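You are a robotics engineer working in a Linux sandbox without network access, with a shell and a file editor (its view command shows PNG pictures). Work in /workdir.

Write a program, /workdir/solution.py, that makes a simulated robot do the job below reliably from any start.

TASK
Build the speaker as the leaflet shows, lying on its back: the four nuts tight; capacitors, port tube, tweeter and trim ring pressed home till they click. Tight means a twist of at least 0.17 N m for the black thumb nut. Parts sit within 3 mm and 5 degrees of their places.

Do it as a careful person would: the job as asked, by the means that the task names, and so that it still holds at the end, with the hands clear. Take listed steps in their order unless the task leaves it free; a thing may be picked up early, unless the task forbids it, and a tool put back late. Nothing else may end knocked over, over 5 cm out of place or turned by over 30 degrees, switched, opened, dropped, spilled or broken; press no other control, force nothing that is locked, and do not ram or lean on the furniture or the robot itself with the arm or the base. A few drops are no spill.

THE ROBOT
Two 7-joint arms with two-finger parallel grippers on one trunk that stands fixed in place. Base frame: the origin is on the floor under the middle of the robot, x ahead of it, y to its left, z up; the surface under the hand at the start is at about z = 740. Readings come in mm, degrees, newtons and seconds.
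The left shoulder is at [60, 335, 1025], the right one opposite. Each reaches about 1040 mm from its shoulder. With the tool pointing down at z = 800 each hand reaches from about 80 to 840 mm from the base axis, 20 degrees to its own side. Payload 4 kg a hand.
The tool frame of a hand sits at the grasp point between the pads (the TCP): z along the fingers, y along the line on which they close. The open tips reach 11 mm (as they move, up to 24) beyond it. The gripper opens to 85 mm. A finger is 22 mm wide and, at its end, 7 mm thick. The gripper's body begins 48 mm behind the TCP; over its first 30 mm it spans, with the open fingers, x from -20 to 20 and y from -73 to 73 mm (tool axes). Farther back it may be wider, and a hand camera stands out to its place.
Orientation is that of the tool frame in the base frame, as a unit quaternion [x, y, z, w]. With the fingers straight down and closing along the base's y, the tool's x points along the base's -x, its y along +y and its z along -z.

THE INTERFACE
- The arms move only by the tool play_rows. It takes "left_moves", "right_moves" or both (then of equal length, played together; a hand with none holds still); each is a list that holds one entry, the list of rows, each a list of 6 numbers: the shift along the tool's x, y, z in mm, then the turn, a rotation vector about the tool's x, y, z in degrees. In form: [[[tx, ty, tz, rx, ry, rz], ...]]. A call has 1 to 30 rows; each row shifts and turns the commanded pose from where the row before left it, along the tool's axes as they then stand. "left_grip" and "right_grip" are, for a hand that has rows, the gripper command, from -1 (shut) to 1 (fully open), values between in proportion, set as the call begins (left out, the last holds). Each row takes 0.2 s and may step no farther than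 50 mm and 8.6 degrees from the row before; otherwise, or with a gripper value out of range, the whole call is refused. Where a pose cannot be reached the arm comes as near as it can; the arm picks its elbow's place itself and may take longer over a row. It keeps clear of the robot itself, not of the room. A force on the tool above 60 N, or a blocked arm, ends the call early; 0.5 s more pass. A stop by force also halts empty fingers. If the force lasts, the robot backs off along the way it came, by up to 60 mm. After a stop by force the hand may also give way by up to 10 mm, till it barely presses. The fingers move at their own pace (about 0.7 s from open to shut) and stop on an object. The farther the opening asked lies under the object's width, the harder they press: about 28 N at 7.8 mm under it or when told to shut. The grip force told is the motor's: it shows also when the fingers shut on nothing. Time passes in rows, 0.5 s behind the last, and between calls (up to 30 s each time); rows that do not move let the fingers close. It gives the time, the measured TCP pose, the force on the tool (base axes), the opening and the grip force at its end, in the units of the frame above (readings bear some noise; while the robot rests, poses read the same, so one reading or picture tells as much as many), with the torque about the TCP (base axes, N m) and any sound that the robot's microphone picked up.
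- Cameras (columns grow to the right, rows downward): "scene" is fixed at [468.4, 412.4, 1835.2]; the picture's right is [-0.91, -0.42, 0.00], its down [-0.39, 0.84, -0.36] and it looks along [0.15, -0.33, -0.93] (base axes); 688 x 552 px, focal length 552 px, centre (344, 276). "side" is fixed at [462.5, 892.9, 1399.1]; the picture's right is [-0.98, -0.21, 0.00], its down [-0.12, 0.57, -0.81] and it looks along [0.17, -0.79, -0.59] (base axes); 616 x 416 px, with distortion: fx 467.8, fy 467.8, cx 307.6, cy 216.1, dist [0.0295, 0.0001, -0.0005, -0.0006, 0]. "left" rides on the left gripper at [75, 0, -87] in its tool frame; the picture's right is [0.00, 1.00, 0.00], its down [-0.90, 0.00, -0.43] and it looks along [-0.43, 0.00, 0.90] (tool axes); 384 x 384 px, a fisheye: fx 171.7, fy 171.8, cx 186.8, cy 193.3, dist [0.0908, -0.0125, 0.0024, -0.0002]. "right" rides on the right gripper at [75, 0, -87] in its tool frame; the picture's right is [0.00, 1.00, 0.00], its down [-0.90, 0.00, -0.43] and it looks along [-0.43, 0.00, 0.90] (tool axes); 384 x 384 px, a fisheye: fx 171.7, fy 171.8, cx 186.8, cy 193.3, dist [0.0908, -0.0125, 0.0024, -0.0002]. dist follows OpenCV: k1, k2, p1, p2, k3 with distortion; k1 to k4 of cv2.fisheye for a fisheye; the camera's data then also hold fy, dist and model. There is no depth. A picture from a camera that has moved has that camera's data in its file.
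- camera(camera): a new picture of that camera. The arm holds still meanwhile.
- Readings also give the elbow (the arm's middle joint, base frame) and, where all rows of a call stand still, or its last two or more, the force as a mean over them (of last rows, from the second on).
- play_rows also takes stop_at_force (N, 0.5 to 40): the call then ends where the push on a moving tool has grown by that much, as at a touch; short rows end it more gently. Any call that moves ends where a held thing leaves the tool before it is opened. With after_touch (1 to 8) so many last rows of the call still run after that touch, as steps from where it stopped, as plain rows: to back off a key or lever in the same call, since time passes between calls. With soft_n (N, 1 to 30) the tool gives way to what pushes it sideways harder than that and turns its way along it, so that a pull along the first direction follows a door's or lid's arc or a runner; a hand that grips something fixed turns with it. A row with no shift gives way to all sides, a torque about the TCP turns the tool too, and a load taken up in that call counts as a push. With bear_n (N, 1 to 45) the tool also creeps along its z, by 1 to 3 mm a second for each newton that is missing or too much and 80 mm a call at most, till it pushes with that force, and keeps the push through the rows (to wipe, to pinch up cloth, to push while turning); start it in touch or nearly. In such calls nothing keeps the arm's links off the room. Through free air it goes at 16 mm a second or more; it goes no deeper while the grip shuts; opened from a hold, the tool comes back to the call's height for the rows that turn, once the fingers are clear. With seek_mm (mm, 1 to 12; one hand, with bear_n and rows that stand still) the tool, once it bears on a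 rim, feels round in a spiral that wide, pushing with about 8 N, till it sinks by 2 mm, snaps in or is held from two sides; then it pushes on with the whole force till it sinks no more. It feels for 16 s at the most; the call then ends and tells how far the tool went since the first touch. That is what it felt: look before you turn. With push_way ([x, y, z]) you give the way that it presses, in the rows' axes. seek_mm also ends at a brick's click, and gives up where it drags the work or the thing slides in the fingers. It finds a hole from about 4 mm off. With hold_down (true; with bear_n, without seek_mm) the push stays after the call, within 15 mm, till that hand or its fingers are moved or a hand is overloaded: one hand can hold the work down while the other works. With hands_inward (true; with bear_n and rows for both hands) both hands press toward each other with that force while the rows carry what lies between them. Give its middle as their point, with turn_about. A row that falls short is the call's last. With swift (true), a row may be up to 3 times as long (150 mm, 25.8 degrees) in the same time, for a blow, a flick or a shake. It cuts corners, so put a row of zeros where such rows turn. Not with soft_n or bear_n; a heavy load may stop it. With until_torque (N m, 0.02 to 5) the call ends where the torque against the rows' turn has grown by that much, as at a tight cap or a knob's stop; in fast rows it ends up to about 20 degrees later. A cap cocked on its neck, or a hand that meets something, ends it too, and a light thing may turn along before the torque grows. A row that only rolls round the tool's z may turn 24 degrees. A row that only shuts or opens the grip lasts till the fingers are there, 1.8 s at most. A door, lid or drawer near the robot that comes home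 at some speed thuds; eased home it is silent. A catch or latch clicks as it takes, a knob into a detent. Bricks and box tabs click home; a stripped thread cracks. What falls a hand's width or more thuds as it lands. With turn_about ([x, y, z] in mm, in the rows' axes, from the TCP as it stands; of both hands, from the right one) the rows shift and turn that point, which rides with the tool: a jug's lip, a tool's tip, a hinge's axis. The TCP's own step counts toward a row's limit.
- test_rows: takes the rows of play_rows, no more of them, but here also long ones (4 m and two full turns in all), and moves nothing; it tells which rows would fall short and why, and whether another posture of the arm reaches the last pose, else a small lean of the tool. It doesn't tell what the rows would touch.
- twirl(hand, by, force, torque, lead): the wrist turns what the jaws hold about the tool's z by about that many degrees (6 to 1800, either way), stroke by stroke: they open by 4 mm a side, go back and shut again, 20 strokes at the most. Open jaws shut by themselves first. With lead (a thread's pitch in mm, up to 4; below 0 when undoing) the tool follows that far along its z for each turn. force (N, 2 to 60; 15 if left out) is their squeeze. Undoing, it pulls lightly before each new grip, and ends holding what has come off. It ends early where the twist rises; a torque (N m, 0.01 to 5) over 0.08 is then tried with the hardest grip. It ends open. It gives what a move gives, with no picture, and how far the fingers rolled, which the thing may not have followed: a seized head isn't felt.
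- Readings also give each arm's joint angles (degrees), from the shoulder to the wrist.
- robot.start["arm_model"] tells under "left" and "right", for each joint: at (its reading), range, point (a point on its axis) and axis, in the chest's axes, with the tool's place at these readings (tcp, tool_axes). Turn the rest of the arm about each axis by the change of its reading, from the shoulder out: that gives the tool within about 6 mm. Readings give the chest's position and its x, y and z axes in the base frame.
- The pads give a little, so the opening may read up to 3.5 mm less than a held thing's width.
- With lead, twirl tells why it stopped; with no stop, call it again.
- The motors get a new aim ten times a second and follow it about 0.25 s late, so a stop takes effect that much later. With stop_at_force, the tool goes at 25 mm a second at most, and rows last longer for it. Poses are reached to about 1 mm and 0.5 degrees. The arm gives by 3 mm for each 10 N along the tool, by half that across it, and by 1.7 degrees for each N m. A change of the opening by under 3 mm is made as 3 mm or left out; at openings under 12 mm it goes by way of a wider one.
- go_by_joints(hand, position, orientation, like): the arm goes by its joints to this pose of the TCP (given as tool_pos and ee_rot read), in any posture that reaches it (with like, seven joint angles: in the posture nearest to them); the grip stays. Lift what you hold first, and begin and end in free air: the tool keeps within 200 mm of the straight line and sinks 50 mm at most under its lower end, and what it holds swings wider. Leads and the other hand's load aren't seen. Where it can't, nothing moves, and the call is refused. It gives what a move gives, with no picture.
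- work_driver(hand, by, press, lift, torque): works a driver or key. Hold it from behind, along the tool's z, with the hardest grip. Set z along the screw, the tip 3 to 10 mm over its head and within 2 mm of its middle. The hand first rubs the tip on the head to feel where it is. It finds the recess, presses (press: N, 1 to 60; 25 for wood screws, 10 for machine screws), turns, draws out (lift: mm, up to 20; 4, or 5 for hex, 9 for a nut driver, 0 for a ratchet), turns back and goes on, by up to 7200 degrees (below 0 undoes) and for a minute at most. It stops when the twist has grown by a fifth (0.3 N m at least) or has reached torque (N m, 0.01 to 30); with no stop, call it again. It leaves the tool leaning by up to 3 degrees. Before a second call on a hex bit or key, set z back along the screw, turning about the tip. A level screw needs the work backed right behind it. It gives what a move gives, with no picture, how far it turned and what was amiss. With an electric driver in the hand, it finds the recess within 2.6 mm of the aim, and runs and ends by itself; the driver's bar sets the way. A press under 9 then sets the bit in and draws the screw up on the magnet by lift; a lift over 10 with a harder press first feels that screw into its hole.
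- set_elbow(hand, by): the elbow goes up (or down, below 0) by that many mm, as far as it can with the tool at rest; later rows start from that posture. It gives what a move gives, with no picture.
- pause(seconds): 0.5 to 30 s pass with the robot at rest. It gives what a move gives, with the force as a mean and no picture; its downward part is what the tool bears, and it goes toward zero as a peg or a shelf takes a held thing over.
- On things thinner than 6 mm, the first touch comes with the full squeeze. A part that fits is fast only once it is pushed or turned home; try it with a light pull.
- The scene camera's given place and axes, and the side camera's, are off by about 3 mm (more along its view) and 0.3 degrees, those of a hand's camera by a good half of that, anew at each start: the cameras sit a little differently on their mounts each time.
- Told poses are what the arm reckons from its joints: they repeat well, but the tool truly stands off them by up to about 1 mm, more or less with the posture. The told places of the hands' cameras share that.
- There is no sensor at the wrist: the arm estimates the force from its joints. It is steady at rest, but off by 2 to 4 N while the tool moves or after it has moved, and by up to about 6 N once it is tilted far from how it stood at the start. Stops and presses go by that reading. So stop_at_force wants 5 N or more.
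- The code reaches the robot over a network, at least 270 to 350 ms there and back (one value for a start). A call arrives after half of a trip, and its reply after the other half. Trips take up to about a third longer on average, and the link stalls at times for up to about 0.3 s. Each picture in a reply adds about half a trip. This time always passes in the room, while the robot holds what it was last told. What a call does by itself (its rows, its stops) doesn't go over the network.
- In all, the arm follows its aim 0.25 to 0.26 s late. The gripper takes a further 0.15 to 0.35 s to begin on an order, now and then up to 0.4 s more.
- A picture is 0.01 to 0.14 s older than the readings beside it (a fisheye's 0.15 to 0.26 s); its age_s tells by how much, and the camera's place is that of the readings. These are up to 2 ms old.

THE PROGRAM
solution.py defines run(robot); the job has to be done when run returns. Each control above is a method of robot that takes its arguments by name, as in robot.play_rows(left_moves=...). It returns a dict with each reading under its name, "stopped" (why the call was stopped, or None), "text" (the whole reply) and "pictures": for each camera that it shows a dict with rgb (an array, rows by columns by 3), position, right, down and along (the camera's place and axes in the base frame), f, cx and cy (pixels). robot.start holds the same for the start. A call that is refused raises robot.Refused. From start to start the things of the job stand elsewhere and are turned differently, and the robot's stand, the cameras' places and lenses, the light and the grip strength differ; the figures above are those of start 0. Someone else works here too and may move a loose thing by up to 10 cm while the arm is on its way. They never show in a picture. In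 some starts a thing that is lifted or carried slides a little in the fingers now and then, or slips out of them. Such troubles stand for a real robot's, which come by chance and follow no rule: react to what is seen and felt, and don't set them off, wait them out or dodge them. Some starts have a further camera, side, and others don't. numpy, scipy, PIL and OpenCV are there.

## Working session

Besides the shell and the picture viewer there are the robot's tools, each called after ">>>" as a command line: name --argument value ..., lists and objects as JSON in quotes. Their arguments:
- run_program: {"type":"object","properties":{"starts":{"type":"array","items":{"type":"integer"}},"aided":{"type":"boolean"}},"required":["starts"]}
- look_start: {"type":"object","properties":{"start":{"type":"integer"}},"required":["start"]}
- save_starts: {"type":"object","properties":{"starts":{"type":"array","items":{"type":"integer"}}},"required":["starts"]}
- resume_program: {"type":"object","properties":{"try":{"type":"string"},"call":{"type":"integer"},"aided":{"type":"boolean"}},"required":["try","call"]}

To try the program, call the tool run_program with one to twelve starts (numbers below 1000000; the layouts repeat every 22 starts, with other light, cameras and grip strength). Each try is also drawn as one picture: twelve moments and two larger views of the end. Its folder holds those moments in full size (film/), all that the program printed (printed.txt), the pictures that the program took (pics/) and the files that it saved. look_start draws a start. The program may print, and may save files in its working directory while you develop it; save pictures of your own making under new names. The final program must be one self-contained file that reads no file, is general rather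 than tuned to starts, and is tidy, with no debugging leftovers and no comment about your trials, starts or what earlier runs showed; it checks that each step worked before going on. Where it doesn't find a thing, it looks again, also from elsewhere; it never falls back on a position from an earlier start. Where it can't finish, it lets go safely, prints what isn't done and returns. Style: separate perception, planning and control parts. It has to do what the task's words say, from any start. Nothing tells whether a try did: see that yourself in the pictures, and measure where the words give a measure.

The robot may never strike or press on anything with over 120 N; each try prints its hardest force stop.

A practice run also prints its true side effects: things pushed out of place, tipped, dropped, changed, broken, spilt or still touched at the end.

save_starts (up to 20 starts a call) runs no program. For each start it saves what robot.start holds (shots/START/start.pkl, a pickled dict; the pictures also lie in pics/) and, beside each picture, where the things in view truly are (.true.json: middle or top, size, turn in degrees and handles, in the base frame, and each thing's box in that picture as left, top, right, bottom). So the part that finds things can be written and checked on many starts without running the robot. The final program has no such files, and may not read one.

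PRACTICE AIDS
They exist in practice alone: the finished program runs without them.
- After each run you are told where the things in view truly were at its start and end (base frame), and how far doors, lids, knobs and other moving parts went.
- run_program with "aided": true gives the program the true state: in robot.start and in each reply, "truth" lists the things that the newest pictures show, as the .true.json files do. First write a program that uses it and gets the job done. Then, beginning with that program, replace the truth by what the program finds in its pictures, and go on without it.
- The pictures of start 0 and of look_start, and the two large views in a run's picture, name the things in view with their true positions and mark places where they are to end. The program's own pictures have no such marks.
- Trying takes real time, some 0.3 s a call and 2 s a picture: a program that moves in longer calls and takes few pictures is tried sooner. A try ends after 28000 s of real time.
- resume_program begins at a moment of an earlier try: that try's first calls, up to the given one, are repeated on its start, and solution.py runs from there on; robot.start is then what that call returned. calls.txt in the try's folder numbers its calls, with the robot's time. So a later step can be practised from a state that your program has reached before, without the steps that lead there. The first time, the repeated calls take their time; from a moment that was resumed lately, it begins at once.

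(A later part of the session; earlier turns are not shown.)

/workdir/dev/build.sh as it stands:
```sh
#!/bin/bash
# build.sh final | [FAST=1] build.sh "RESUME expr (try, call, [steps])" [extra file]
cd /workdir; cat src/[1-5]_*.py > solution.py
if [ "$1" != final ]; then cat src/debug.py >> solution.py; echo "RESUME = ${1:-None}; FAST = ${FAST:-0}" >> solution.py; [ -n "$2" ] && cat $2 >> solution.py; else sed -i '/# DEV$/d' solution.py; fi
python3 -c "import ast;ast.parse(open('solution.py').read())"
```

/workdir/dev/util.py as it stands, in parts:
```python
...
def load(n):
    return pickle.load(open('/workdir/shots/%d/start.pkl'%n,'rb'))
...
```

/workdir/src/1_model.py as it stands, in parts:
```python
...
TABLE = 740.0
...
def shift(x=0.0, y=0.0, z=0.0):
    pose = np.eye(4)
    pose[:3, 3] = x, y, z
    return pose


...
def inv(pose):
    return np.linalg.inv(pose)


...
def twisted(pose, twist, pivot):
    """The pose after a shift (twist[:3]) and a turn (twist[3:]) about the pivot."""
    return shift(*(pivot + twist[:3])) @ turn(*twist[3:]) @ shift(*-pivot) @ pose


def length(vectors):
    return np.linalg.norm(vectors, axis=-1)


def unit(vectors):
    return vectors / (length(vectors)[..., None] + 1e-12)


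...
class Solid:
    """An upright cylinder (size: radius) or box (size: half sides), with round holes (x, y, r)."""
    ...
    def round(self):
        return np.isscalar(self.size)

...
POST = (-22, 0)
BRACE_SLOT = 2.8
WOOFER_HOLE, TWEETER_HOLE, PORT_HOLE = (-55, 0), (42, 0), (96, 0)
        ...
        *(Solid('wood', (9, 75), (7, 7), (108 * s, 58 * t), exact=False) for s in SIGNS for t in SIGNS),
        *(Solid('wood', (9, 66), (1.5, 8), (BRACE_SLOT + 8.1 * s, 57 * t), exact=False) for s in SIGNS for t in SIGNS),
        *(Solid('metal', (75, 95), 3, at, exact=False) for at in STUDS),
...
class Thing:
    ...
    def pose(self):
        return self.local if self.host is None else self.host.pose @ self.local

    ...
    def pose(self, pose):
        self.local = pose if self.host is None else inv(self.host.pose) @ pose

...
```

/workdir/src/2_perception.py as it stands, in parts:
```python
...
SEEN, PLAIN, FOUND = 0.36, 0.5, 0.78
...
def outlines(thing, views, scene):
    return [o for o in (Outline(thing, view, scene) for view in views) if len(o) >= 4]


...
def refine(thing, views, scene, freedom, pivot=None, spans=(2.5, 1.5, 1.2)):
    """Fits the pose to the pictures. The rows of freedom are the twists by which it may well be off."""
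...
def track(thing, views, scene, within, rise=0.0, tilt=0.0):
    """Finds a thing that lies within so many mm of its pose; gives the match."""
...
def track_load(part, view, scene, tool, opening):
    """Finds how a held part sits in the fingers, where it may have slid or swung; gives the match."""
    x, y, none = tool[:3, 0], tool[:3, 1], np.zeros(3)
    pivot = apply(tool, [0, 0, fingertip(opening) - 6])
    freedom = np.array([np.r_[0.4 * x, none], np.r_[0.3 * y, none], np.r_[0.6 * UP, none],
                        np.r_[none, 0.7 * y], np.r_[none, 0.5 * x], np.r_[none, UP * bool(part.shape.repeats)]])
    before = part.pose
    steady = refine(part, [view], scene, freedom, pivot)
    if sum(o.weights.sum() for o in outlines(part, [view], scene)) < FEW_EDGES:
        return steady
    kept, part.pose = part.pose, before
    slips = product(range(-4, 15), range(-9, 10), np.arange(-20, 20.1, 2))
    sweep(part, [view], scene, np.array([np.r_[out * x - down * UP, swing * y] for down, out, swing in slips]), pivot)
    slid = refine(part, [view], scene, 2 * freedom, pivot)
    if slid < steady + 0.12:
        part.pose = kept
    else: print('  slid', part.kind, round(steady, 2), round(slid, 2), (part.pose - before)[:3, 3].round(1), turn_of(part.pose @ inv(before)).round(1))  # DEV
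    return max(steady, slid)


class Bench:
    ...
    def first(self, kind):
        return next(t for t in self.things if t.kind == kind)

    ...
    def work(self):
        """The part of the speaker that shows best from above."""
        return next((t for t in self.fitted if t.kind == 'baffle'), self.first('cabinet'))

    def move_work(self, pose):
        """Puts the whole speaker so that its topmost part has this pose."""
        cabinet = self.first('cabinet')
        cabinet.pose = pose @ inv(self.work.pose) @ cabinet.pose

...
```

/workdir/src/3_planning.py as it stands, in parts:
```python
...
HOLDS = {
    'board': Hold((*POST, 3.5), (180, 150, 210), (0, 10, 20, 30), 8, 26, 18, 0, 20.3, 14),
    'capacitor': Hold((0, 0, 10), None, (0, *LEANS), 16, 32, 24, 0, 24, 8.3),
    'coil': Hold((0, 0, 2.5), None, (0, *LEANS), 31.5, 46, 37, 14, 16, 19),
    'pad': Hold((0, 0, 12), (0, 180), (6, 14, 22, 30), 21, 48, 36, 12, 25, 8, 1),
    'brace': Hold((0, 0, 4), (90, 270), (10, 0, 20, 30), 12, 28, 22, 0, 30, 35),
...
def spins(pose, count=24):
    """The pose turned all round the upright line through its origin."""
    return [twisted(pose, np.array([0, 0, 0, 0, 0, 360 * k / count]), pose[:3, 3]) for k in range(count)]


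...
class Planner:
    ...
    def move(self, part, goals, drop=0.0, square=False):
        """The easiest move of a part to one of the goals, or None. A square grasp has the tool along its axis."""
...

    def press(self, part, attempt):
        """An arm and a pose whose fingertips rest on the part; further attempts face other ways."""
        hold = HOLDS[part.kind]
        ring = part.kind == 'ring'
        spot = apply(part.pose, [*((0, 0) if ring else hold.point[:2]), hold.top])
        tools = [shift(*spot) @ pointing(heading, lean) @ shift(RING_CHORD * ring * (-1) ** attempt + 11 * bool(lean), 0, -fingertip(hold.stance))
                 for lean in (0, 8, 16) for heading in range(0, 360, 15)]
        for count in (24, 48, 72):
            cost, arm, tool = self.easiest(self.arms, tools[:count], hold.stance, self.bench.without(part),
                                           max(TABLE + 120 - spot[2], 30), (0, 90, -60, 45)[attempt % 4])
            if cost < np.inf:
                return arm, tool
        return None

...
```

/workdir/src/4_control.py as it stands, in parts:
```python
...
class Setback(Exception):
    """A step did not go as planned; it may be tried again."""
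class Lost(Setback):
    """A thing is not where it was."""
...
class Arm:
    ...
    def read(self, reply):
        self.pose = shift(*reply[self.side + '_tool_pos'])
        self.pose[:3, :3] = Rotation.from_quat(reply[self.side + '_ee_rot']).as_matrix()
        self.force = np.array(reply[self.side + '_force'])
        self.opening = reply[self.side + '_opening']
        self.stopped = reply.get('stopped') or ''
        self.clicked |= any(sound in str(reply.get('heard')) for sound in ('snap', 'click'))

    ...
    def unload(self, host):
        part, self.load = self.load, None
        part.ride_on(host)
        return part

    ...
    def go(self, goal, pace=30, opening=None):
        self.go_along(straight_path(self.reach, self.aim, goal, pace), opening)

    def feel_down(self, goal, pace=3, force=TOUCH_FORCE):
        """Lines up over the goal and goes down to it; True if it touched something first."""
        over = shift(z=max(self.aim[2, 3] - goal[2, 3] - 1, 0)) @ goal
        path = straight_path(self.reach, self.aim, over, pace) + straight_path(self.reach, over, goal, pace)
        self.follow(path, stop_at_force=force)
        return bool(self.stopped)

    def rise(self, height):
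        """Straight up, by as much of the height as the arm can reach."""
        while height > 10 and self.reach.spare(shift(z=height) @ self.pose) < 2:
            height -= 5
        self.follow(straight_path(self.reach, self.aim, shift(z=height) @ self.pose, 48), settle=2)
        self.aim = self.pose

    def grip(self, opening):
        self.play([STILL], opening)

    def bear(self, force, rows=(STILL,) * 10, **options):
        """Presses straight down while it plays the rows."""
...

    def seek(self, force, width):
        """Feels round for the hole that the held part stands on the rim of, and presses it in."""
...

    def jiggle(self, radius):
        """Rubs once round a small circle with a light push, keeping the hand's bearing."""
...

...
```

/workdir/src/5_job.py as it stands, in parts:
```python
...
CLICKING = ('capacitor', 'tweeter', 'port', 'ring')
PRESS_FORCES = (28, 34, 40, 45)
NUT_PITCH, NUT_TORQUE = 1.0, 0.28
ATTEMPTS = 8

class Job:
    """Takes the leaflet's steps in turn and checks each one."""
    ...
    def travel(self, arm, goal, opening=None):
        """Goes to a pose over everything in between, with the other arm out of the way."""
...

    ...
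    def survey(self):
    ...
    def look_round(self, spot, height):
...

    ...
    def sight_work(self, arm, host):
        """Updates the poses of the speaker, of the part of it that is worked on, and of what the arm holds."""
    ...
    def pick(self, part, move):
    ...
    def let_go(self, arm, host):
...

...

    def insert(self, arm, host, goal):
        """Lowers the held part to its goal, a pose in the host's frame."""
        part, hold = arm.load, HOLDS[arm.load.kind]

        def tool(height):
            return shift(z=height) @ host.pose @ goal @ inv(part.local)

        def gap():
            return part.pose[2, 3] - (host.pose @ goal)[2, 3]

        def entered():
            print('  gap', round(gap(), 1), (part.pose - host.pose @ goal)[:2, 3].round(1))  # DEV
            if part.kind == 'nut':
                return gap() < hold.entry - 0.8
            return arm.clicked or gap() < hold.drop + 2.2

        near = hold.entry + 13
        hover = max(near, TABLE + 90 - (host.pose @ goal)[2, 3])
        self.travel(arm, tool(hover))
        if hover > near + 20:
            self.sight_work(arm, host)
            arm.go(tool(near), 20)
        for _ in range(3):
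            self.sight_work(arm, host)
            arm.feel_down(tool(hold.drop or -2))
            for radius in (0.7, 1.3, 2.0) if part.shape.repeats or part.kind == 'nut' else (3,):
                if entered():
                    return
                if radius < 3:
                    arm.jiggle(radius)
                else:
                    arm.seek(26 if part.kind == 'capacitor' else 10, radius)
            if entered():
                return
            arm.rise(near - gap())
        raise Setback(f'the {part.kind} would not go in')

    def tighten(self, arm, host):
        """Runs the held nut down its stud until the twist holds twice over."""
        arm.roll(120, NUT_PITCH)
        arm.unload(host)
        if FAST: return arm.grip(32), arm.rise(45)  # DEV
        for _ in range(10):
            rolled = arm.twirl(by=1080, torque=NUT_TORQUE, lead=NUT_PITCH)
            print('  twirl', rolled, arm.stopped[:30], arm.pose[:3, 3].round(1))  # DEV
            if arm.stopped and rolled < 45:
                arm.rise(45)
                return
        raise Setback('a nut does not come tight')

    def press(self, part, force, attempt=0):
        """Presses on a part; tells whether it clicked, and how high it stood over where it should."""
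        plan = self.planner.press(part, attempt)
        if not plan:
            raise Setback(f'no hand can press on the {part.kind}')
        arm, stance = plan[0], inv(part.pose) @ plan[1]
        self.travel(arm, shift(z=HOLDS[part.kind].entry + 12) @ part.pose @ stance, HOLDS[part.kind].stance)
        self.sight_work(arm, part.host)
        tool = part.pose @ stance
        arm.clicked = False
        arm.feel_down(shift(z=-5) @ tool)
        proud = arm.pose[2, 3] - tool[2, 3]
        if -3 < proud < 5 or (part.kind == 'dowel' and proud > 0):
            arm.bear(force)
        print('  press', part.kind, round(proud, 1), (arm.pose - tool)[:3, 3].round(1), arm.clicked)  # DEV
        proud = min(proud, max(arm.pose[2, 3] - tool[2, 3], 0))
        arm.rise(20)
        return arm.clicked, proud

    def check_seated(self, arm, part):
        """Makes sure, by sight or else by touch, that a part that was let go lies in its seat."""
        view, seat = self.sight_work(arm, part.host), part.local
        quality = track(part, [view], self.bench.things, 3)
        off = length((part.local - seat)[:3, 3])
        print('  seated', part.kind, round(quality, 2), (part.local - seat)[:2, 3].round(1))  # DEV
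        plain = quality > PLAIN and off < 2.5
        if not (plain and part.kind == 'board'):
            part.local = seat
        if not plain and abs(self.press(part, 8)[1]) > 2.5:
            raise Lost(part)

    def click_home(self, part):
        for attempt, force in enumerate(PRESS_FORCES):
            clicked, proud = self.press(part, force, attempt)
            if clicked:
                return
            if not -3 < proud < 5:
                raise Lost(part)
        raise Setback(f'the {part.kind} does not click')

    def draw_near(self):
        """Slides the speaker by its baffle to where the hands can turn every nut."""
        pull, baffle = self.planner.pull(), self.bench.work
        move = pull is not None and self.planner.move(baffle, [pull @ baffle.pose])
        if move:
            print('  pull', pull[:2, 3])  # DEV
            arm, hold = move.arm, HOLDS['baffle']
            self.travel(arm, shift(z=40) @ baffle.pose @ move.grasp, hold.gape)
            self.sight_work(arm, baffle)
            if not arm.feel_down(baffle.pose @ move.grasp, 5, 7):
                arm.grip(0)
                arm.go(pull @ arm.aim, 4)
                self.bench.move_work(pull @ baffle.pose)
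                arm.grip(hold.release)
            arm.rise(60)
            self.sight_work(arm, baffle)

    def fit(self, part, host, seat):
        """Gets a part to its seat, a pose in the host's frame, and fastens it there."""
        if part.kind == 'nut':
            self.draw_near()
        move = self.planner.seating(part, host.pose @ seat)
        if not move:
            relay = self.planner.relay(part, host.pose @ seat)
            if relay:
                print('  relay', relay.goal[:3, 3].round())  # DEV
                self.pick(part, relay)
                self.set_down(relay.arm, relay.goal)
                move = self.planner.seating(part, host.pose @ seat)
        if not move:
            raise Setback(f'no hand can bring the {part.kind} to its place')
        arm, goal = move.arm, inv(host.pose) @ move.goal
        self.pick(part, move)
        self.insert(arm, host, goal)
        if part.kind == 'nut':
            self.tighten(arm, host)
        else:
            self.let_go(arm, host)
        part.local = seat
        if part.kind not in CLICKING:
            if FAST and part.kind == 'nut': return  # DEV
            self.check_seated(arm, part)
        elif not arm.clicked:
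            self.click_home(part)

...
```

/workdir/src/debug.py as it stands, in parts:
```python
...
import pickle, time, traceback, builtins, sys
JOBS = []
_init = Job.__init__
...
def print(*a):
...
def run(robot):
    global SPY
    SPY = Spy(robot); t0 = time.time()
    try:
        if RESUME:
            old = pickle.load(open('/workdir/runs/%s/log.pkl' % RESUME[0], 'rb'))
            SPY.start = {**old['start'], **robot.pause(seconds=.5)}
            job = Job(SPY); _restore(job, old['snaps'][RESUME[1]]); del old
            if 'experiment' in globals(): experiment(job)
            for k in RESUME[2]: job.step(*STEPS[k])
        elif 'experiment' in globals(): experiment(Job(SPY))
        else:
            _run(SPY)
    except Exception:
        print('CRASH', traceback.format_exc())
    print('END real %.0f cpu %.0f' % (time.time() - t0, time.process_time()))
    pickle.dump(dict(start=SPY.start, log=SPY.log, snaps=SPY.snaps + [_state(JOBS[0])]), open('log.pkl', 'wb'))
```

View /workdir/pics/a.png

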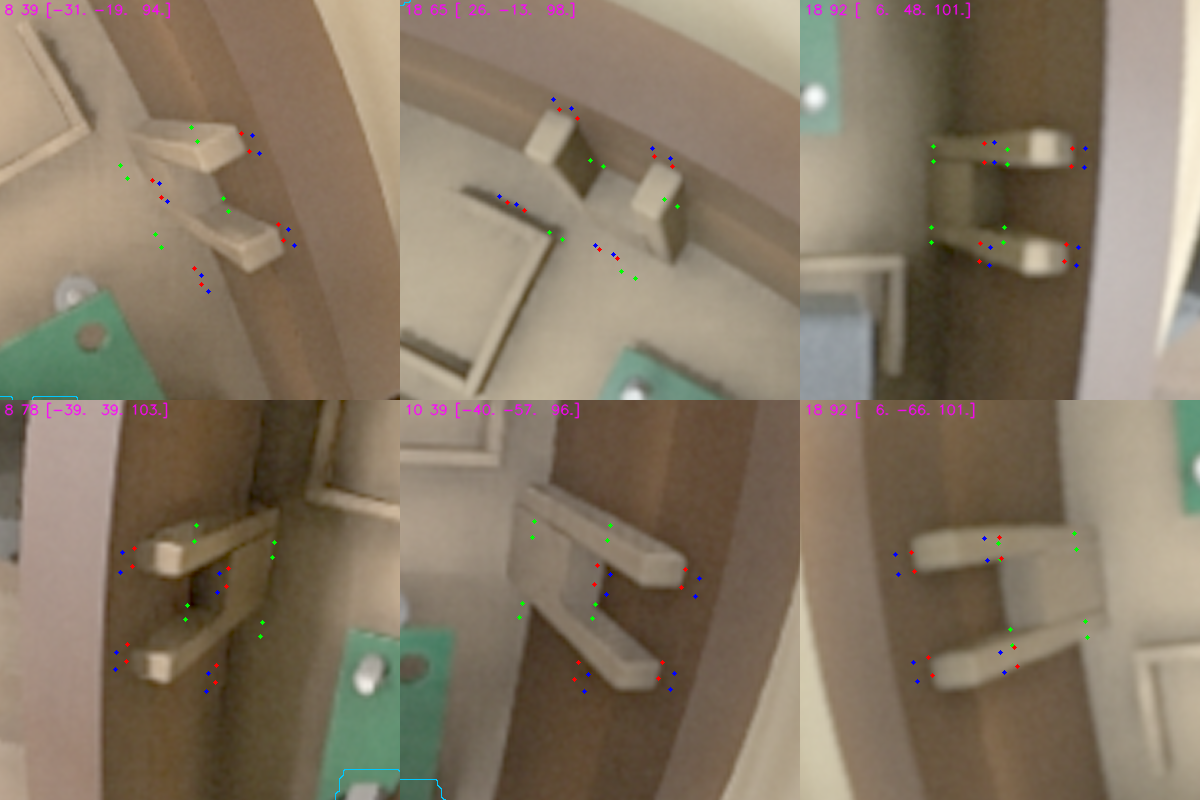

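```bash
cd /workdir; python3 - <<'E'
p='src/1_model.py';s=open(p).read()
s=s.replace("Solid('wood', (9, 66), (1.5, 8), (BRACE_SLOT + 8.1 * s, 57 * t), exact=False)","Solid('wood', (9, 66), (2, 4.5), (BRACE_SLOT + 8.5 * s, 60.5 * t), exact=False)")
s=s.replace("BRACE_SLOT = 2.8","BRACE_SLOT = 3.0")
open(p,'w').write(s)
p='src/2_perception.py';s=open(p).read()
s=s.replace("""        return next((t for t in self.fitted if t.kind == 'baffle'), self.first('cabinet'))""","""        cabinet = self.first('cabinet')
        return next((t for t in self.things if t.kind == 'baffle' and t.host is cabinet), cabinet)""")
s=s.replace("""    steady = refine(part, [view], scene, freedom, pivot)
""","""    steady = refine(part, [view], scene, freedom, pivot)
    print('  load', part.kind, round(steady, 2), (part.pose - before)[:3, 3].round(1), round(sum(o.weights.sum() for o in outlines(part, [view], scene))))  # DEV
    if steady < SEEN:
        part.pose = before
""")
s=s.replace("    if slid < steady + 0.12:","    if slid < max(steady + 0.12, PLAIN):")
open(p,'w').write(s)
p='src/3_planning.py';s=open(p).read()
s=s.replace("(6, 14, 22, 30), 21, 48, 36, 12, 25, 8, 1)","(6, 14, 22, 30), 19, 48, 36, 12, 23.3, 8, 1)")
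open(p,'w').write(s)
p='src/5_job.py';s=open(p).read()
a=s.index("    def insert(");b=s.index("    def tighten")
s=s[:a]+'''    def insert(self, arm, host, goal):
        """Lowers the held part to its goal, a pose in the host's frame; True if it went as deep as expected."""
        part, hold = arm.load, HOLDS[arm.load.kind]

        def tool(height):
            return shift(z=height) @ host.pose @ goal @ inv(part.local)

        def gap():
            return part.pose[2, 3] - (host.pose @ goal)[2, 3]

        def home():
            print('  gap', round(gap(), 1), (part.pose - host.pose @ goal)[:2, 3].round(1))  # DEV
            return arm.clicked or gap() < (hold.entry - 0.8 if part.kind == 'nut' else hold.drop + 2.2)

        near = hold.entry + 13
        hover = max(near, TABLE + 90 - (host.pose @ goal)[2, 3])
        self.travel(arm, tool(hover))
        if hover > near + 20:
            self.sight_work(arm, host)
            arm.go(tool(near), 20)
        for attempt in range(3):
            self.sight_work(arm, host)
            arm.feel_down(tool(hold.drop or -2))
            if not (part.shape.repeats or part.kind == 'nut' or home()):
                arm.seek(26 if part.kind == 'capacitor' else 10, 3 + attempt)
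            for radius in (1.2, 1.9, 2.6):
                if home():
                    return True
                before = gap()
                arm.jiggle(radius if gap() > SLIDE else 0.6)
                if hold.entry > 2 * SLIDE - 1 and before - 1 < gap() < SLIDE:
                    return home()
            if home():
                return True
            arm.rise(near - gap())
        raise Setback(f'the {part.kind} would not go in')

'''+s[b:]
a=s.index("    def press(");b=s.index("    def draw_near")
s=s[:a]+'''    def press(self, part, force, attempt=0):
        """Presses a part down if need be; tells whether it clicked, and how high it stands over where it should."""
        hold, plan = HOLDS[part.kind], self.planner.press(part, attempt)
        if not plan:
            raise Setback(f'no hand can press on the {part.kind}')
        arm, stance = plan[0], inv(part.pose) @ plan[1]
        self.travel(arm, shift(z=max(hold.entry, 15) + 10) @ part.pose @ stance, hold.stance)
        self.sight_work(arm, part.host)
        tool, arm.clicked = part.pose @ stance, False
        arm.feel_down(shift(z=-5) @ tool)
        proud = arm.pose[2, 3] - tool[2, 3]
        print('  touch', part.kind, round(proud, 1))  # DEV
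        if (-TOLERANCE if part.kind in CLICKING else TOLERANCE) < proud < hold.drop + SLIDE and part.kind != 'pad':
            arm.bear(force)
            proud = max(arm.pose[2, 3] - tool[2, 3], 0)
            print('  pressed', (arm.pose - tool)[:3, 3].round(1), arm.clicked)  # DEV
        arm.rise(20)
        return arm.clicked, proud

    def check_seated(self, arm, part, sure):
        """Makes sure, by sight or else by touch, that a part that was let go lies in its seat."""
        view, seat = self.sight_work(arm, part.host), part.local
        quality = track(part, [view], self.bench.things, 3)
        print('  seated', part.kind, round(quality, 2), (part.local - seat)[:2, 3].round(1))  # DEV
        plain = quality > PLAIN and length((part.local - seat)[:3, 3]) < 2
        if not (plain and part.kind == 'board'):
            part.local = seat
        if not (plain and sure) and abs(self.press(part, 8)[1]) > TOLERANCE:
            raise Lost(part)

    def click_home(self, part):
        for attempt, force in enumerate(PRESS_FORCES):
            clicked, proud = self.press(part, force, attempt)
            if clicked:
                return
            if not -TOLERANCE < proud < SLIDE:
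                raise Lost(part)
        raise Setback(f'the {part.kind} does not click')

'''+s[b:]
s=s.replace("        self.insert(arm, host, goal)\n","        sure = self.insert(arm, host, goal) and part.kind != 'pad'\n")
s=s.replace("self.check_seated(arm, part)","self.check_seated(arm, part, sure)")
s=s.replace("ATTEMPTS = 8","SLIDE = 7  # a part may have slid nearly this far down the fingers unseen\nTOLERANCE = 2.5\nATTEMPTS = 8")
open(p,'w').write(s)
p='src/debug.py';s=open(p).read()
s=s.replace("        elif 'experiment' in globals(): experiment(Job(SPY))","        elif 'experiment' in globals() and START in EXP_STARTS: experiment(Job(SPY))")
s=s.replace("JOBS = []","import os, re\nSTART = int((re.findall(r'start(\\d+)', os.getcwd()) or [-1])[-1])\nJOBS = []")
open(p,'w').write(s)
E
cat > dev/x_drop.py <<'E'
EXP_STARTS = (5, 6, 11)
def experiment(job):
    job.survey(); rng = np.random.default_rng(START)
    order = ('dowel', 'capacitor', 'coil', 'nut', 'brace', 'pad', 'port', 'tweeter', 'board', 'ring', 'woofer')
    for part in sorted((t for t in job.bench.things if t.kind in order), key=lambda t: order.index(t.kind)):
        try:
            m = job.planner.move(part, spins(part.pose))
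            if not m: print('nomove', part.kind); continue
            job.pick(part, m); arm = m.arm
            arm.rise(rng.uniform(40, 75))
            d = unit((job.bench.work.middle - part.middle)[:2]) * rng.uniform(0, 35)
            arm.go(twisted(arm.aim, np.r_[d, 0, rng.normal(0, 4, 2), 0], part.middle))
            at = part.middle; arm.unload(None); arm.grip(HOLDS[part.kind].gape); arm.rise(30)
            part.pose = shift(*at[:2], TABLE)
            job.look_round(at, 220)
            tr = [t for t in SPY.log[-1][2].get('truth', []) if part.kind in t['name']]
            tr.sort(key=lambda t: length(np.array(t['centre'][:2]) - at[:2]))
            print('DROP', part.kind, at.round(), [(t['centre'], t.get('tilt')) for t in tr[:1]])
        except Setback as e:
            print('SETBACK', e)
            for a in job.arms:
                if a.load: job.let_go(a, None)
                elif not a.parked: a.rise(45)
E
dev/build.sh None dev/x_drop.py
```

```text
(no output)
```

>>> run_program --starts '[5,6,11,12,13,15,36,31]' --aided true

```text
start 5: the program ran to its end; ended at 541 s after 322 calls; force stops 0; side effects: none; picture: runs/014_start5/film.png
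truly, at the start (base frame, mm): speaker cabinet middle [652.0, 69.0, 787.0], turned -93.0 degrees; crossover board middle [691.0, -167.0, 750.0], turned -86.0 degrees; copper coil middle [660.0, -271.0, 748.0], turned -79.0 degrees; damping pad middle [600.0, -147.0, 752.0], turned -85.0 degrees; damping pad middle [597.0, -275.0, 752.0], turned -89.0 degrees; cross brace middle [570.0, -391.0, 755.0], turned -86.0 degrees; dowel middle [527.0, -147.0, 759.0], turned -85.0 degrees; dowel middle [530.0, -187.0, 759.0], turned -85.0 degrees; dowel middle [534.0, -227.0, 759.0], turned -85.0 degrees; dowel middle [537.0, -267.0, 759.0], turned -85.0 degrees; speaker baffle middle [651.0, 368.0, 760.0], turned -92.0 degrees; woofer middle [818.0, 208.0, 773.0], turned -104.0 degrees; yellow capacitor middle [621.0, -351.0, 752.0], turned -123.0 degrees; yellow capacitor middle [810.0, -288.0, 752.0], turned -64.0 degrees; black thumb nut middle [527.0, 446.0, 747.0], turned -83.0 degrees; black thumb nut middle [523.0, 395.0, 747.0], turned -91.0 degrees
truly, at the end (base frame, mm): speaker cabinet middle [652.0, 69.0, 787.0], turned -93.0 degrees; crossover board middle [690.0, -126.0, 750.0], turned -76.0 degrees; copper coil middle [679.0, -231.0, 748.0], turned -93.0 degrees; damping pad middle [607.0, -114.0, 752.0], turned -85.0 degrees; damping pad middle [603.0, -242.0, 752.0], turned -87.0 degrees; cross brace middle [571.0, -373.0, 755.0], turned -86.0 degrees; dowel middle [571.0, -132.0, 744.0], turned 14.0 degrees; dowel middle [547.0, -152.0, 755.0], turned -90.0 degrees; dowel middle [559.0, -271.0, 744.0], turned 17.0 degrees; dowel middle [546.0, -235.0, 769.0], turned -85.0 degrees; speaker baffle middle [651.0, 368.0, 760.0], turned -92.0 degrees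; woofer middle [844.0, 227.0, 773.0], turned -104.0 degrees; yellow capacitor middle [665.0, -383.0, 748.0], turned -140.0 degrees; yellow capacitor middle [805.0, -277.0, 752.0], turned -60.0 degrees; black thumb nut middle [561.0, 438.0, 747.0], turned -105.0 degrees; black thumb nut middle [558.0, 351.0, 752.0], turned -161.0 degrees

start 6: the program ran to its end; ended at 538 s after 313 calls; force stops 0; side effects: none; picture: runs/014_start6/film.png
truly, at the start (base frame, mm): speaker cabinet middle [645.0, 46.0, 787.0], turned -103.0 degrees; crossover board middle [667.0, -169.0, 750.0], turned -94.0 degrees; copper coil middle [648.0, -288.0, 748.0], turned -103.0 degrees; damping pad middle [595.0, -160.0, 752.0], turned -87.0 degrees; damping pad middle [595.0, -270.0, 752.0], turned -92.0 degrees; cross brace middle [649.0, -412.0, 755.0], turned -106.0 degrees; dowel middle [545.0, -201.0, 759.0], turned -90.0 degrees; dowel middle [544.0, -281.0, 759.0], turned -90.0 degrees; dowel middle [544.0, -321.0, 759.0], turned -90.0 degrees; speaker baffle middle [641.0, 346.0, 760.0], turned -91.0 degrees; woofer middle [821.0, 184.0, 773.0], turned -88.0 degrees; yellow capacitor middle [770.0, -335.0, 752.0], turned -98.0 degrees; yellow capacitor middle [668.0, -334.0, 752.0], turned -82.0 degrees; black thumb nut middle [523.0, 470.0, 747.0], turned -91.0 degrees; black thumb nut middle [525.0, 377.0, 747.0], turned -88.0 degrees; black thumb nut middle [523.0, 309.0, 747.0], turned -88.0 degrees
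truly, at the end (base frame, mm): speaker cabinet middle [645.0, 46.0, 787.0], turned -103.0 degrees; crossover board middle [665.0, -149.0, 750.0], turned -108.0 degrees; copper coil middle [648.0, -257.0, 748.0], turned -105.0 degrees; damping pad middle [600.0, -136.0, 752.0], turned -86.0 degrees; damping pad middle [591.0, -261.0, 752.0], turned -100.0 degrees; cross brace middle [650.0, -371.0, 746.0], turned -103.0 degrees; dowel middle [567.0, -141.0, 744.0], turned 3.0 degrees; dowel middle [552.0, -212.0, 769.0], turned -91.0 degrees; dowel middle [501.0, -290.0, 744.0], turned -14.0 degrees; dowel middle [555.0, -333.0, 758.0], turned -167.0 degrees; speaker baffle middle [641.0, 346.0, 760.0], turned -91.0 degrees; woofer middle [807.0, 140.0, 773.0], turned -90.0 degrees; yellow capacitor middle [696.0, -279.0, 748.0], turned -119.0 degrees; yellow capacitor middle [610.0, -309.0, 752.0], turned -119.0 degrees; black thumb nut middle [523.0, 414.0, 747.0], turned 84.0 degrees; black thumb nut middle [525.0, 377.0, 747.0], turned -88.0 degrees

start 11: the program ran to its end; ended at 549 s after 323 calls; force stops 0; side effects: none; picture: runs/014_start11/film.png
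truly, at the start (base frame, mm): speaker cabinet middle [606.0, 53.0, 787.0], turned -93.0 degrees; crossover board middle [687.0, -149.0, 750.0], turned -95.0 degrees; copper coil middle [664.0, -289.0, 748.0], turned -64.0 degrees; damping pad middle [592.0, -172.0, 752.0], turned -88.0 degrees; damping pad middle [595.0, -270.0, 752.0], turned -92.0 degrees; cross brace middle [596.0, -407.0, 755.0], turned -104.0 degrees; dowel middle [536.0, -176.0, 759.0], turned -94.0 degrees; dowel middle [533.0, -216.0, 759.0], turned -94.0 degrees; dowel middle [531.0, -256.0, 759.0], turned -94.0 degrees; dowel middle [528.0, -296.0, 759.0], turned -94.0 degrees; speaker baffle middle [656.0, 346.0, 760.0], turned -90.0 degrees; woofer middle [868.0, 207.0, 773.0], turned -69.0 degrees; yellow capacitor middle [709.0, -311.0, 752.0], turned -86.0 degrees; yellow capacitor middle [757.0, -254.0, 752.0], turned -92.0 degrees; black thumb nut middle [527.0, 486.0, 747.0], turned -110.0 degrees; black thumb nut middle [527.0, 377.0, 747.0], turned -104.0 degrees
truly, at the end (base frame, mm): speaker cabinet middle [606.0, 53.0, 787.0], turned -93.0 degrees; crossover board middle [683.0, -132.0, 750.0], turned -101.0 degrees; copper coil middle [662.0, -271.0, 748.0], turned -62.0 degrees; damping pad middle [593.0, -168.0, 764.0], turned -88.0 degrees; damping pad middle [601.0, -244.0, 752.0], turned -91.0 degrees; cross brace middle [596.0, -412.0, 746.0], turned -116.0 degrees; dowel middle [537.0, -167.0, 769.0], turned -95.0 degrees; dowel middle [561.0, -133.0, 744.0], turned 176.0 degrees; dowel middle [537.0, -227.0, 769.0], turned -93.0 degrees; dowel middle [530.0, -278.0, 769.0], turned -93.0 degrees; speaker baffle middle [656.0, 346.0, 760.0], turned -90.0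 degrees; woofer middle [836.0, 223.0, 773.0], turned -64.0 degrees; yellow capacitor middle [686.0, -355.0, 748.0], turned 132.0 degrees; yellow capacitor middle [812.0, -229.0, 748.0], turned -71.0 degrees; black thumb nut middle [534.0, 502.0, 747.0], turned -178.0 degrees; black thumb nut middle [530.0, 413.0, 747.0], turned 89.0 degrees

start 12: the program ran to its end; ended at 1469 s after 345 calls; force stops 0; side effects: none; picture: runs/014_start12/film.png
truly, at the start (base frame, mm): speaker cabinet middle [655.0, 55.0, 787.0], turned -88.0 degrees; crossover board middle [677.0, -167.0, 750.0], turned -76.0 degrees; copper coil middle [660.0, -315.0, 748.0], turned -116.0 degrees; damping pad middle [593.0, -141.0, 752.0], turned -88.0 degrees; damping pad middle [601.0, -298.0, 752.0], turned -80.0 degrees; cross brace middle [622.0, -414.0, 755.0], turned -96.0 degrees; dowel middle [540.0, -124.0, 759.0], turned -95.0 degrees; dowel middle [537.0, -163.0, 759.0], turned -95.0 degrees; dowel middle [534.0, -203.0, 759.0], turned -95.0 degrees; dowel middle [530.0, -243.0, 759.0], turned -95.0 degrees; speaker baffle middle [648.0, 401.0, 760.0], turned -94.0 degrees; woofer middle [827.0, 156.0, 773.0], turned -88.0 degrees; yellow capacitor middle [750.0, -250.0, 752.0], turned -103.0 degrees; yellow capacitor middle [692.0, -360.0, 752.0], turned -100.0 degrees; black thumb nut middle [529.0, 429.0, 747.0], turned -104.0 degrees; black thumb nut middle [526.0, 383.0, 747.0], turned -90.0 degrees
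truly, at the end (base frame, mm): speaker cabinet middle [638.0, 43.0, 787.0], turned -87.0 degrees; crossover board middle [643.0, -17.0, 763.0], turned -86.0 degrees; copper coil middle [641.0, 4.0, 764.0], turned -39.0 degrees; damping pad middle [609.0, 97.0, 761.0], turned -87.0 degrees; damping pad middle [663.0, 98.0, 761.0], turned 93.0 degrees; cross brace middle [639.0, 40.0, 795.0], turned -87.0 degrees; dowel middle [707.0, 122.0, 810.0], turned -42.0 degrees; dowel middle [562.0, 114.0, 810.0], turned -41.0 degrees; dowel middle [713.0, -3.0, 810.0], turned -42.0 degrees; dowel middle [568.0, -11.0, 810.0], turned -42.0 degrees; speaker baffle middle [638.0, 42.0, 821.0], turned -87.0 degrees; woofer middle [635.0, 97.0, 815.0], turned -100.0 degrees; yellow capacitor middle [621.0, -26.0, 768.0], turned -50.0 degrees; black thumb nut middle [696.0, 159.0, 834.0], turned -130.0 degrees; black thumb nut middle [570.0, 153.0, 834.0], turned -40.0 degrees; black thumb nut middle [581.0, -73.0, 834.0], turned -93.0 degrees

start 13: the program ran to its end; ended at 158 s after 74 calls; force stops 0; side effects: none; picture: runs/014_start13/film.png
truly, at the start (base frame, mm): speaker cabinet middle [615.0, 44.0, 787.0], turned -103.0 degrees; crossover board middle [729.0, -192.0, 750.0], turned -92.0 degrees; copper coil middle [658.0, -297.0, 748.0], turned -113.0 degrees; damping pad middle [628.0, -175.0, 752.0], turned -90.0 degrees; damping pad middle [595.0, -277.0, 752.0], turned -88.0 degrees; cross brace middle [660.0, -403.0, 755.0], turned -94.0 degrees; dowel middle [529.0, -158.0, 759.0], turned -83.0 degrees; dowel middle [534.0, -197.0, 759.0], turned -83.0 degrees; dowel middle [539.0, -237.0, 759.0], turned -83.0 degrees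; dowel middle [543.0, -277.0, 759.0], turned -83.0 degrees; speaker baffle middle [642.0, 352.0, 760.0], turned -94.0 degrees; woofer middle [805.0, 207.0, 773.0], turned -96.0 degrees; yellow capacitor middle [783.0, -322.0, 752.0], turned -59.0 degrees; yellow capacitor middle [793.0, -284.0, 752.0], turned -96.0 degrees; black thumb nut middle [526.0, 440.0, 747.0], turned -90.0 degrees; black thumb nut middle [525.0, 386.0, 747.0], turned -90.0 degrees
truly, at the end (base frame, mm): speaker cabinet middle [615.0, 44.0, 787.0], turned -103.0 degrees; crossover board middle [595.0, -19.0, 769.0], turned -100.0 degrees; copper coil middle [658.0, -297.0, 748.0], turned -113.0 degrees; damping pad middle [628.0, -175.0, 752.0], turned -90.0 degrees; damping pad middle [595.0, -277.0, 752.0], turned -88.0 degrees; cross brace middle [660.0, -403.0, 755.0], turned -94.0 degrees; dowel middle [529.0, -158.0, 759.0], turned -83.0 degrees; dowel middle [534.0, -197.0, 759.0], turned -83.0 degrees; dowel middle [539.0, -237.0, 759.0], turned -83.0 degrees; dowel middle [543.0, -277.0, 759.0], turned -83.0 degrees; speaker baffle middle [642.0, 352.0, 760.0], turned -94.0 degrees; woofer middle [805.0, 207.0, 773.0], turned -96.0 degrees; yellow capacitor middle [783.0, -322.0, 752.0], turned -59.0 degrees; yellow capacitor middle [793.0, -284.0, 752.0], turned -96.0 degrees; black thumb nut middle [526.0, 440.0, 747.0], turned -90.0 degrees; black thumb nut middle [525.0, 386.0, 747.0], turned -90.0 degrees

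start 15: the program ran to its end; ended at 1467 s after 335 calls; force stops 0; side effects: none; picture: runs/014_start15/film.png
truly, at the start (base frame, mm): speaker cabinet middle [642.0, 60.0, 787.0], turned -86.0 degrees; crossover board middle [687.0, -144.0, 750.0], turned -94.0 degrees; copper coil middle [656.0, -310.0, 748.0], turned -95.0 degrees; damping pad middle [603.0, -173.0, 752.0], turned -94.0 degrees; damping pad middle [594.0, -300.0, 752.0], turned -96.0 degrees; cross brace middle [632.0, -402.0, 755.0], turned -61.0 degrees; dowel middle [538.0, -128.0, 759.0], turned -97.0 degrees; dowel middle [533.0, -168.0, 759.0], turned -97.0 degrees; dowel middle [529.0, -208.0, 759.0], turned -97.0 degrees; dowel middle [524.0, -247.0, 759.0], turned -97.0 degrees; speaker baffle middle [641.0, 360.0, 760.0], turned -89.0 degrees; woofer middle [848.0, 249.0, 773.0], turned -101.0 degrees; yellow capacitor middle [679.0, -248.0, 752.0], turned -105.0 degrees; yellow capacitor middle [748.0, -344.0, 752.0], turned -83.0 degrees; black thumb nut middle [524.0, 472.0, 747.0], turned -77.0 degrees; black thumb nut middle [528.0, 399.0, 747.0], turned -85.0 degrees
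truly, at the end (base frame, mm): speaker cabinet middle [630.0, 58.0, 787.0], turned -86.0 degrees; crossover board middle [636.0, -1.0, 763.0], turned -84.0 degrees; damping pad middle [599.0, 111.0, 761.0], turned -85.0 degrees; damping pad middle [652.0, 115.0, 761.0], turned -86.0 degrees; cross brace middle [630.0, 55.0, 795.0], turned -85.0 degrees; dowel middle [696.0, 138.0, 810.0], turned -45.0 degrees; dowel middle [552.0, 128.0, 810.0], turned -39.0 degrees; dowel middle [706.0, 13.0, 810.0], turned -41.0 degrees; dowel middle [561.0, 3.0, 810.0], turned -38.0 degrees; speaker baffle middle [629.0, 57.0, 821.0], turned -86.0 degrees; woofer middle [626.0, 112.0, 815.0], turned -126.0 degrees; yellow capacitor middle [615.0, -11.0, 768.0], turned -48.0 degrees; black thumb nut middle [684.0, 176.0, 834.0], turned -71.0 degrees; black thumb nut middle [559.0, 166.0, 834.0], turned -88.0 degrees; black thumb nut middle [575.0, -59.0, 834.0], turned -96.0 degrees; black thumb nut middle [701.0, -50.0, 834.0], turned 39.0 degrees

start 36: the program ran to its end; ended at 419 s after 192 calls; force stops 0; side effects: none; picture: runs/014_start36/film.png
truly, at the start (base frame, mm): speaker cabinet middle [644.0, 65.0, 787.0], turned -83.0 degrees; crossover board middle [684.0, -160.0, 750.0], turned -76.0 degrees; copper coil middle [669.0, -296.0, 748.0], turned -69.0 degrees; damping pad middle [596.0, -156.0, 752.0], turned -91.0 degrees; damping pad middle [594.0, -268.0, 752.0], turned -87.0 degrees; cross brace middle [591.0, -357.0, 755.0], turned -107.0 degrees; dowel middle [530.0, -155.0, 759.0], turned -90.0 degrees; dowel middle [530.0, -195.0, 759.0], turned -90.0 degrees; dowel middle [530.0, -235.0, 759.0], turned -90.0 degrees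; dowel middle [530.0, -275.0, 759.0], turned -90.0 degrees; speaker baffle middle [650.0, 354.0, 760.0], turned -88.0 degrees; woofer middle [827.0, 225.0, 773.0], turned -117.0 degrees; yellow capacitor middle [762.0, -285.0, 752.0], turned -104.0 degrees; yellow capacitor middle [712.0, -395.0, 752.0], turned -91.0 degrees; black thumb nut middle [522.0, 427.0, 747.0], turned -103.0 degrees; black thumb nut middle [524.0, 371.0, 747.0], turned -86.0 degrees
truly, at the end (base frame, mm): speaker cabinet middle [646.0, 67.0, 787.0], turned -82.0 degrees; crossover board middle [653.0, 8.0, 763.0], turned -83.0 degrees; copper coil middle [651.0, 31.0, 764.0], turned 13.0 degrees; damping pad middle [612.0, 119.0, 761.0], turned -82.0 degrees; damping pad middle [665.0, 124.0, 761.0], turned -82.0 degrees; cross brace middle [647.0, 64.0, 795.0], turned -82.0 degrees; dowel middle [708.0, 151.0, 810.0], turned -37.0 degrees; dowel middle [564.0, 132.0, 810.0], turned -37.0 degrees; dowel middle [530.0, -234.0, 759.0], turned -91.0 degrees; dowel middle [530.0, -274.0, 759.0], turned -90.0 degrees; speaker baffle middle [650.0, 354.0, 760.0], turned -88.0 degrees; woofer middle [827.0, 225.0, 773.0], turned -117.0 degrees; yellow capacitor middle [676.0, 3.0, 768.0], turned -97.0 degrees; yellow capacitor middle [632.0, -2.0, 768.0], turned -53.0 degrees; black thumb nut middle [522.0, 427.0, 747.0], turned -103.0 degrees; black thumb nut middle [524.0, 371.0, 747.0], turned -86.0 degrees

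start 31: the program ran to its end; ended at 1520 s after 354 calls; force stops 0; side effects: none; picture: runs/014_start31/film.png
truly, at the start (base frame, mm): speaker cabinet middle [658.0, 47.0, 787.0], turned -84.0 degrees; crossover board middle [667.0, -157.0, 750.0], turned -92.0 degrees; copper coil middle [678.0, -269.0, 748.0], turned -104.0 degrees; damping pad middle [593.0, -144.0, 752.0], turned -85.0 degrees; damping pad middle [612.0, -289.0, 752.0], turned -87.0 degrees; cross brace middle [582.0, -409.0, 755.0], turned -71.0 degrees; dowel middle [538.0, -155.0, 759.0], turned -92.0 degrees; dowel middle [536.0, -195.0, 759.0], turned -92.0 degrees; dowel middle [535.0, -235.0, 759.0], turned -92.0 degrees; dowel middle [533.0, -275.0, 759.0], turned -92.0 degrees; speaker baffle middle [660.0, 349.0, 760.0], turned -86.0 degrees; woofer middle [841.0, 237.0, 773.0], turned -99.0 degrees; yellow capacitor middle [767.0, -253.0, 752.0], turned -114.0 degrees; yellow capacitor middle [703.0, -333.0, 752.0], turned -117.0 degrees; black thumb nut middle [542.0, 432.0, 747.0], turned -90.0 degrees; black thumb nut middle [536.0, 380.0, 747.0], turned -86.0 degrees
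truly, at the end (base frame, mm): speaker cabinet middle [630.0, 49.0, 787.0], turned -84.0 degrees; crossover board middle [637.0, -10.0, 763.0], turned -83.0 degrees; copper coil middle [635.0, 11.0, 764.0], turned -22.0 degrees; damping pad middle [597.0, 101.0, 761.0], turned -84.0 degrees; damping pad middle [651.0, 106.0, 761.0], turned -84.0 degrees; cross brace middle [630.0, 46.0, 795.0], turned -84.0 degrees; dowel middle [693.0, 131.0, 810.0], turned -39.0 degrees; dowel middle [707.0, 7.0, 810.0], turned -39.0 degrees; speaker baffle middle [629.0, 50.0, 821.0], turned -84.0 degrees; woofer middle [623.0, 105.0, 815.0], turned -124.0 degrees; yellow capacitor middle [659.0, -16.0, 768.0], turned -124.0 degrees; yellow capacitor middle [616.0, -21.0, 768.0], turned -81.0 degrees; black thumb nut middle [680.0, 168.0, 834.0], turned -61.0 degrees; black thumb nut middle [555.0, 154.0, 834.0], turned -85.0 degrees; black thumb nut middle [579.0, -70.0, 834.0], turned -99.0 degrees; black thumb nut middle [704.0, -57.0, 834.0], turned -173.0 degrees
```

```bash
cd /workdir; ls; ls src dev; wc -l src/*; cat dev/notes.sh; cat dev/build.sh
```

```text
dev
pics
runs
shots
solution.py
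src
start0
dev:
P.pkl
a.py
ba.py
base.py
build.sh
lib.py
m1.py
m2.py
m3.py
mounts.pkl
notes.sh
replay.py
sheet.py
t1.py
t10.py
t2.py
t3.py
t4.py
t5.py
t6.py
t7.py
t8.py
t9.py
util.py
v1.py
worlds.pkl
x_drop.py

src:
1_model.py
2_perception.py
3_planning.py
4_control.py
5_job.py
debug.py
  324 src/1_model.py
  419 src/2_perception.py
  296 src/3_planning.py
  136 src/4_control.py
  349 src/5_job.py
   60 src/debug.py
 1584 total
#!/bin/bash
# notes.sh RUN [pattern to drop]
for d in /workdir/runs/$1*; do echo "== $(basename $d)"; grep -v -E "${2:- gap | sight | seated | twirl }" $d/notes.txt | grep -v -E "^ +(File|~|\^)|^$" | sed -E 's/ [0-9]+s +/ /; s/^[0-9]+ STEP ([0-9]+) .*/#\1/' | tr '\n' ';' | cut -c1-${3:-900}; echo; done
#!/bin/bash
# build.sh final | [FAST=1] build.sh "RESUME expr (try, call, [steps])" [extra file]
cd /workdir; cat src/[1-5]_*.py > solution.py
if [ "$1" != final ]; then cat src/debug.py >> solution.py; echo "RESUME = ${1:-None}; FAST = ${FAST:-0}" >> solution.py; [ -n "$2" ] && cat $2 >> solution.py; else sed -i '/# DEV$/d' solution.py; fi
python3 -c "import ast;ast.parse(open('solution.py').read())"
```

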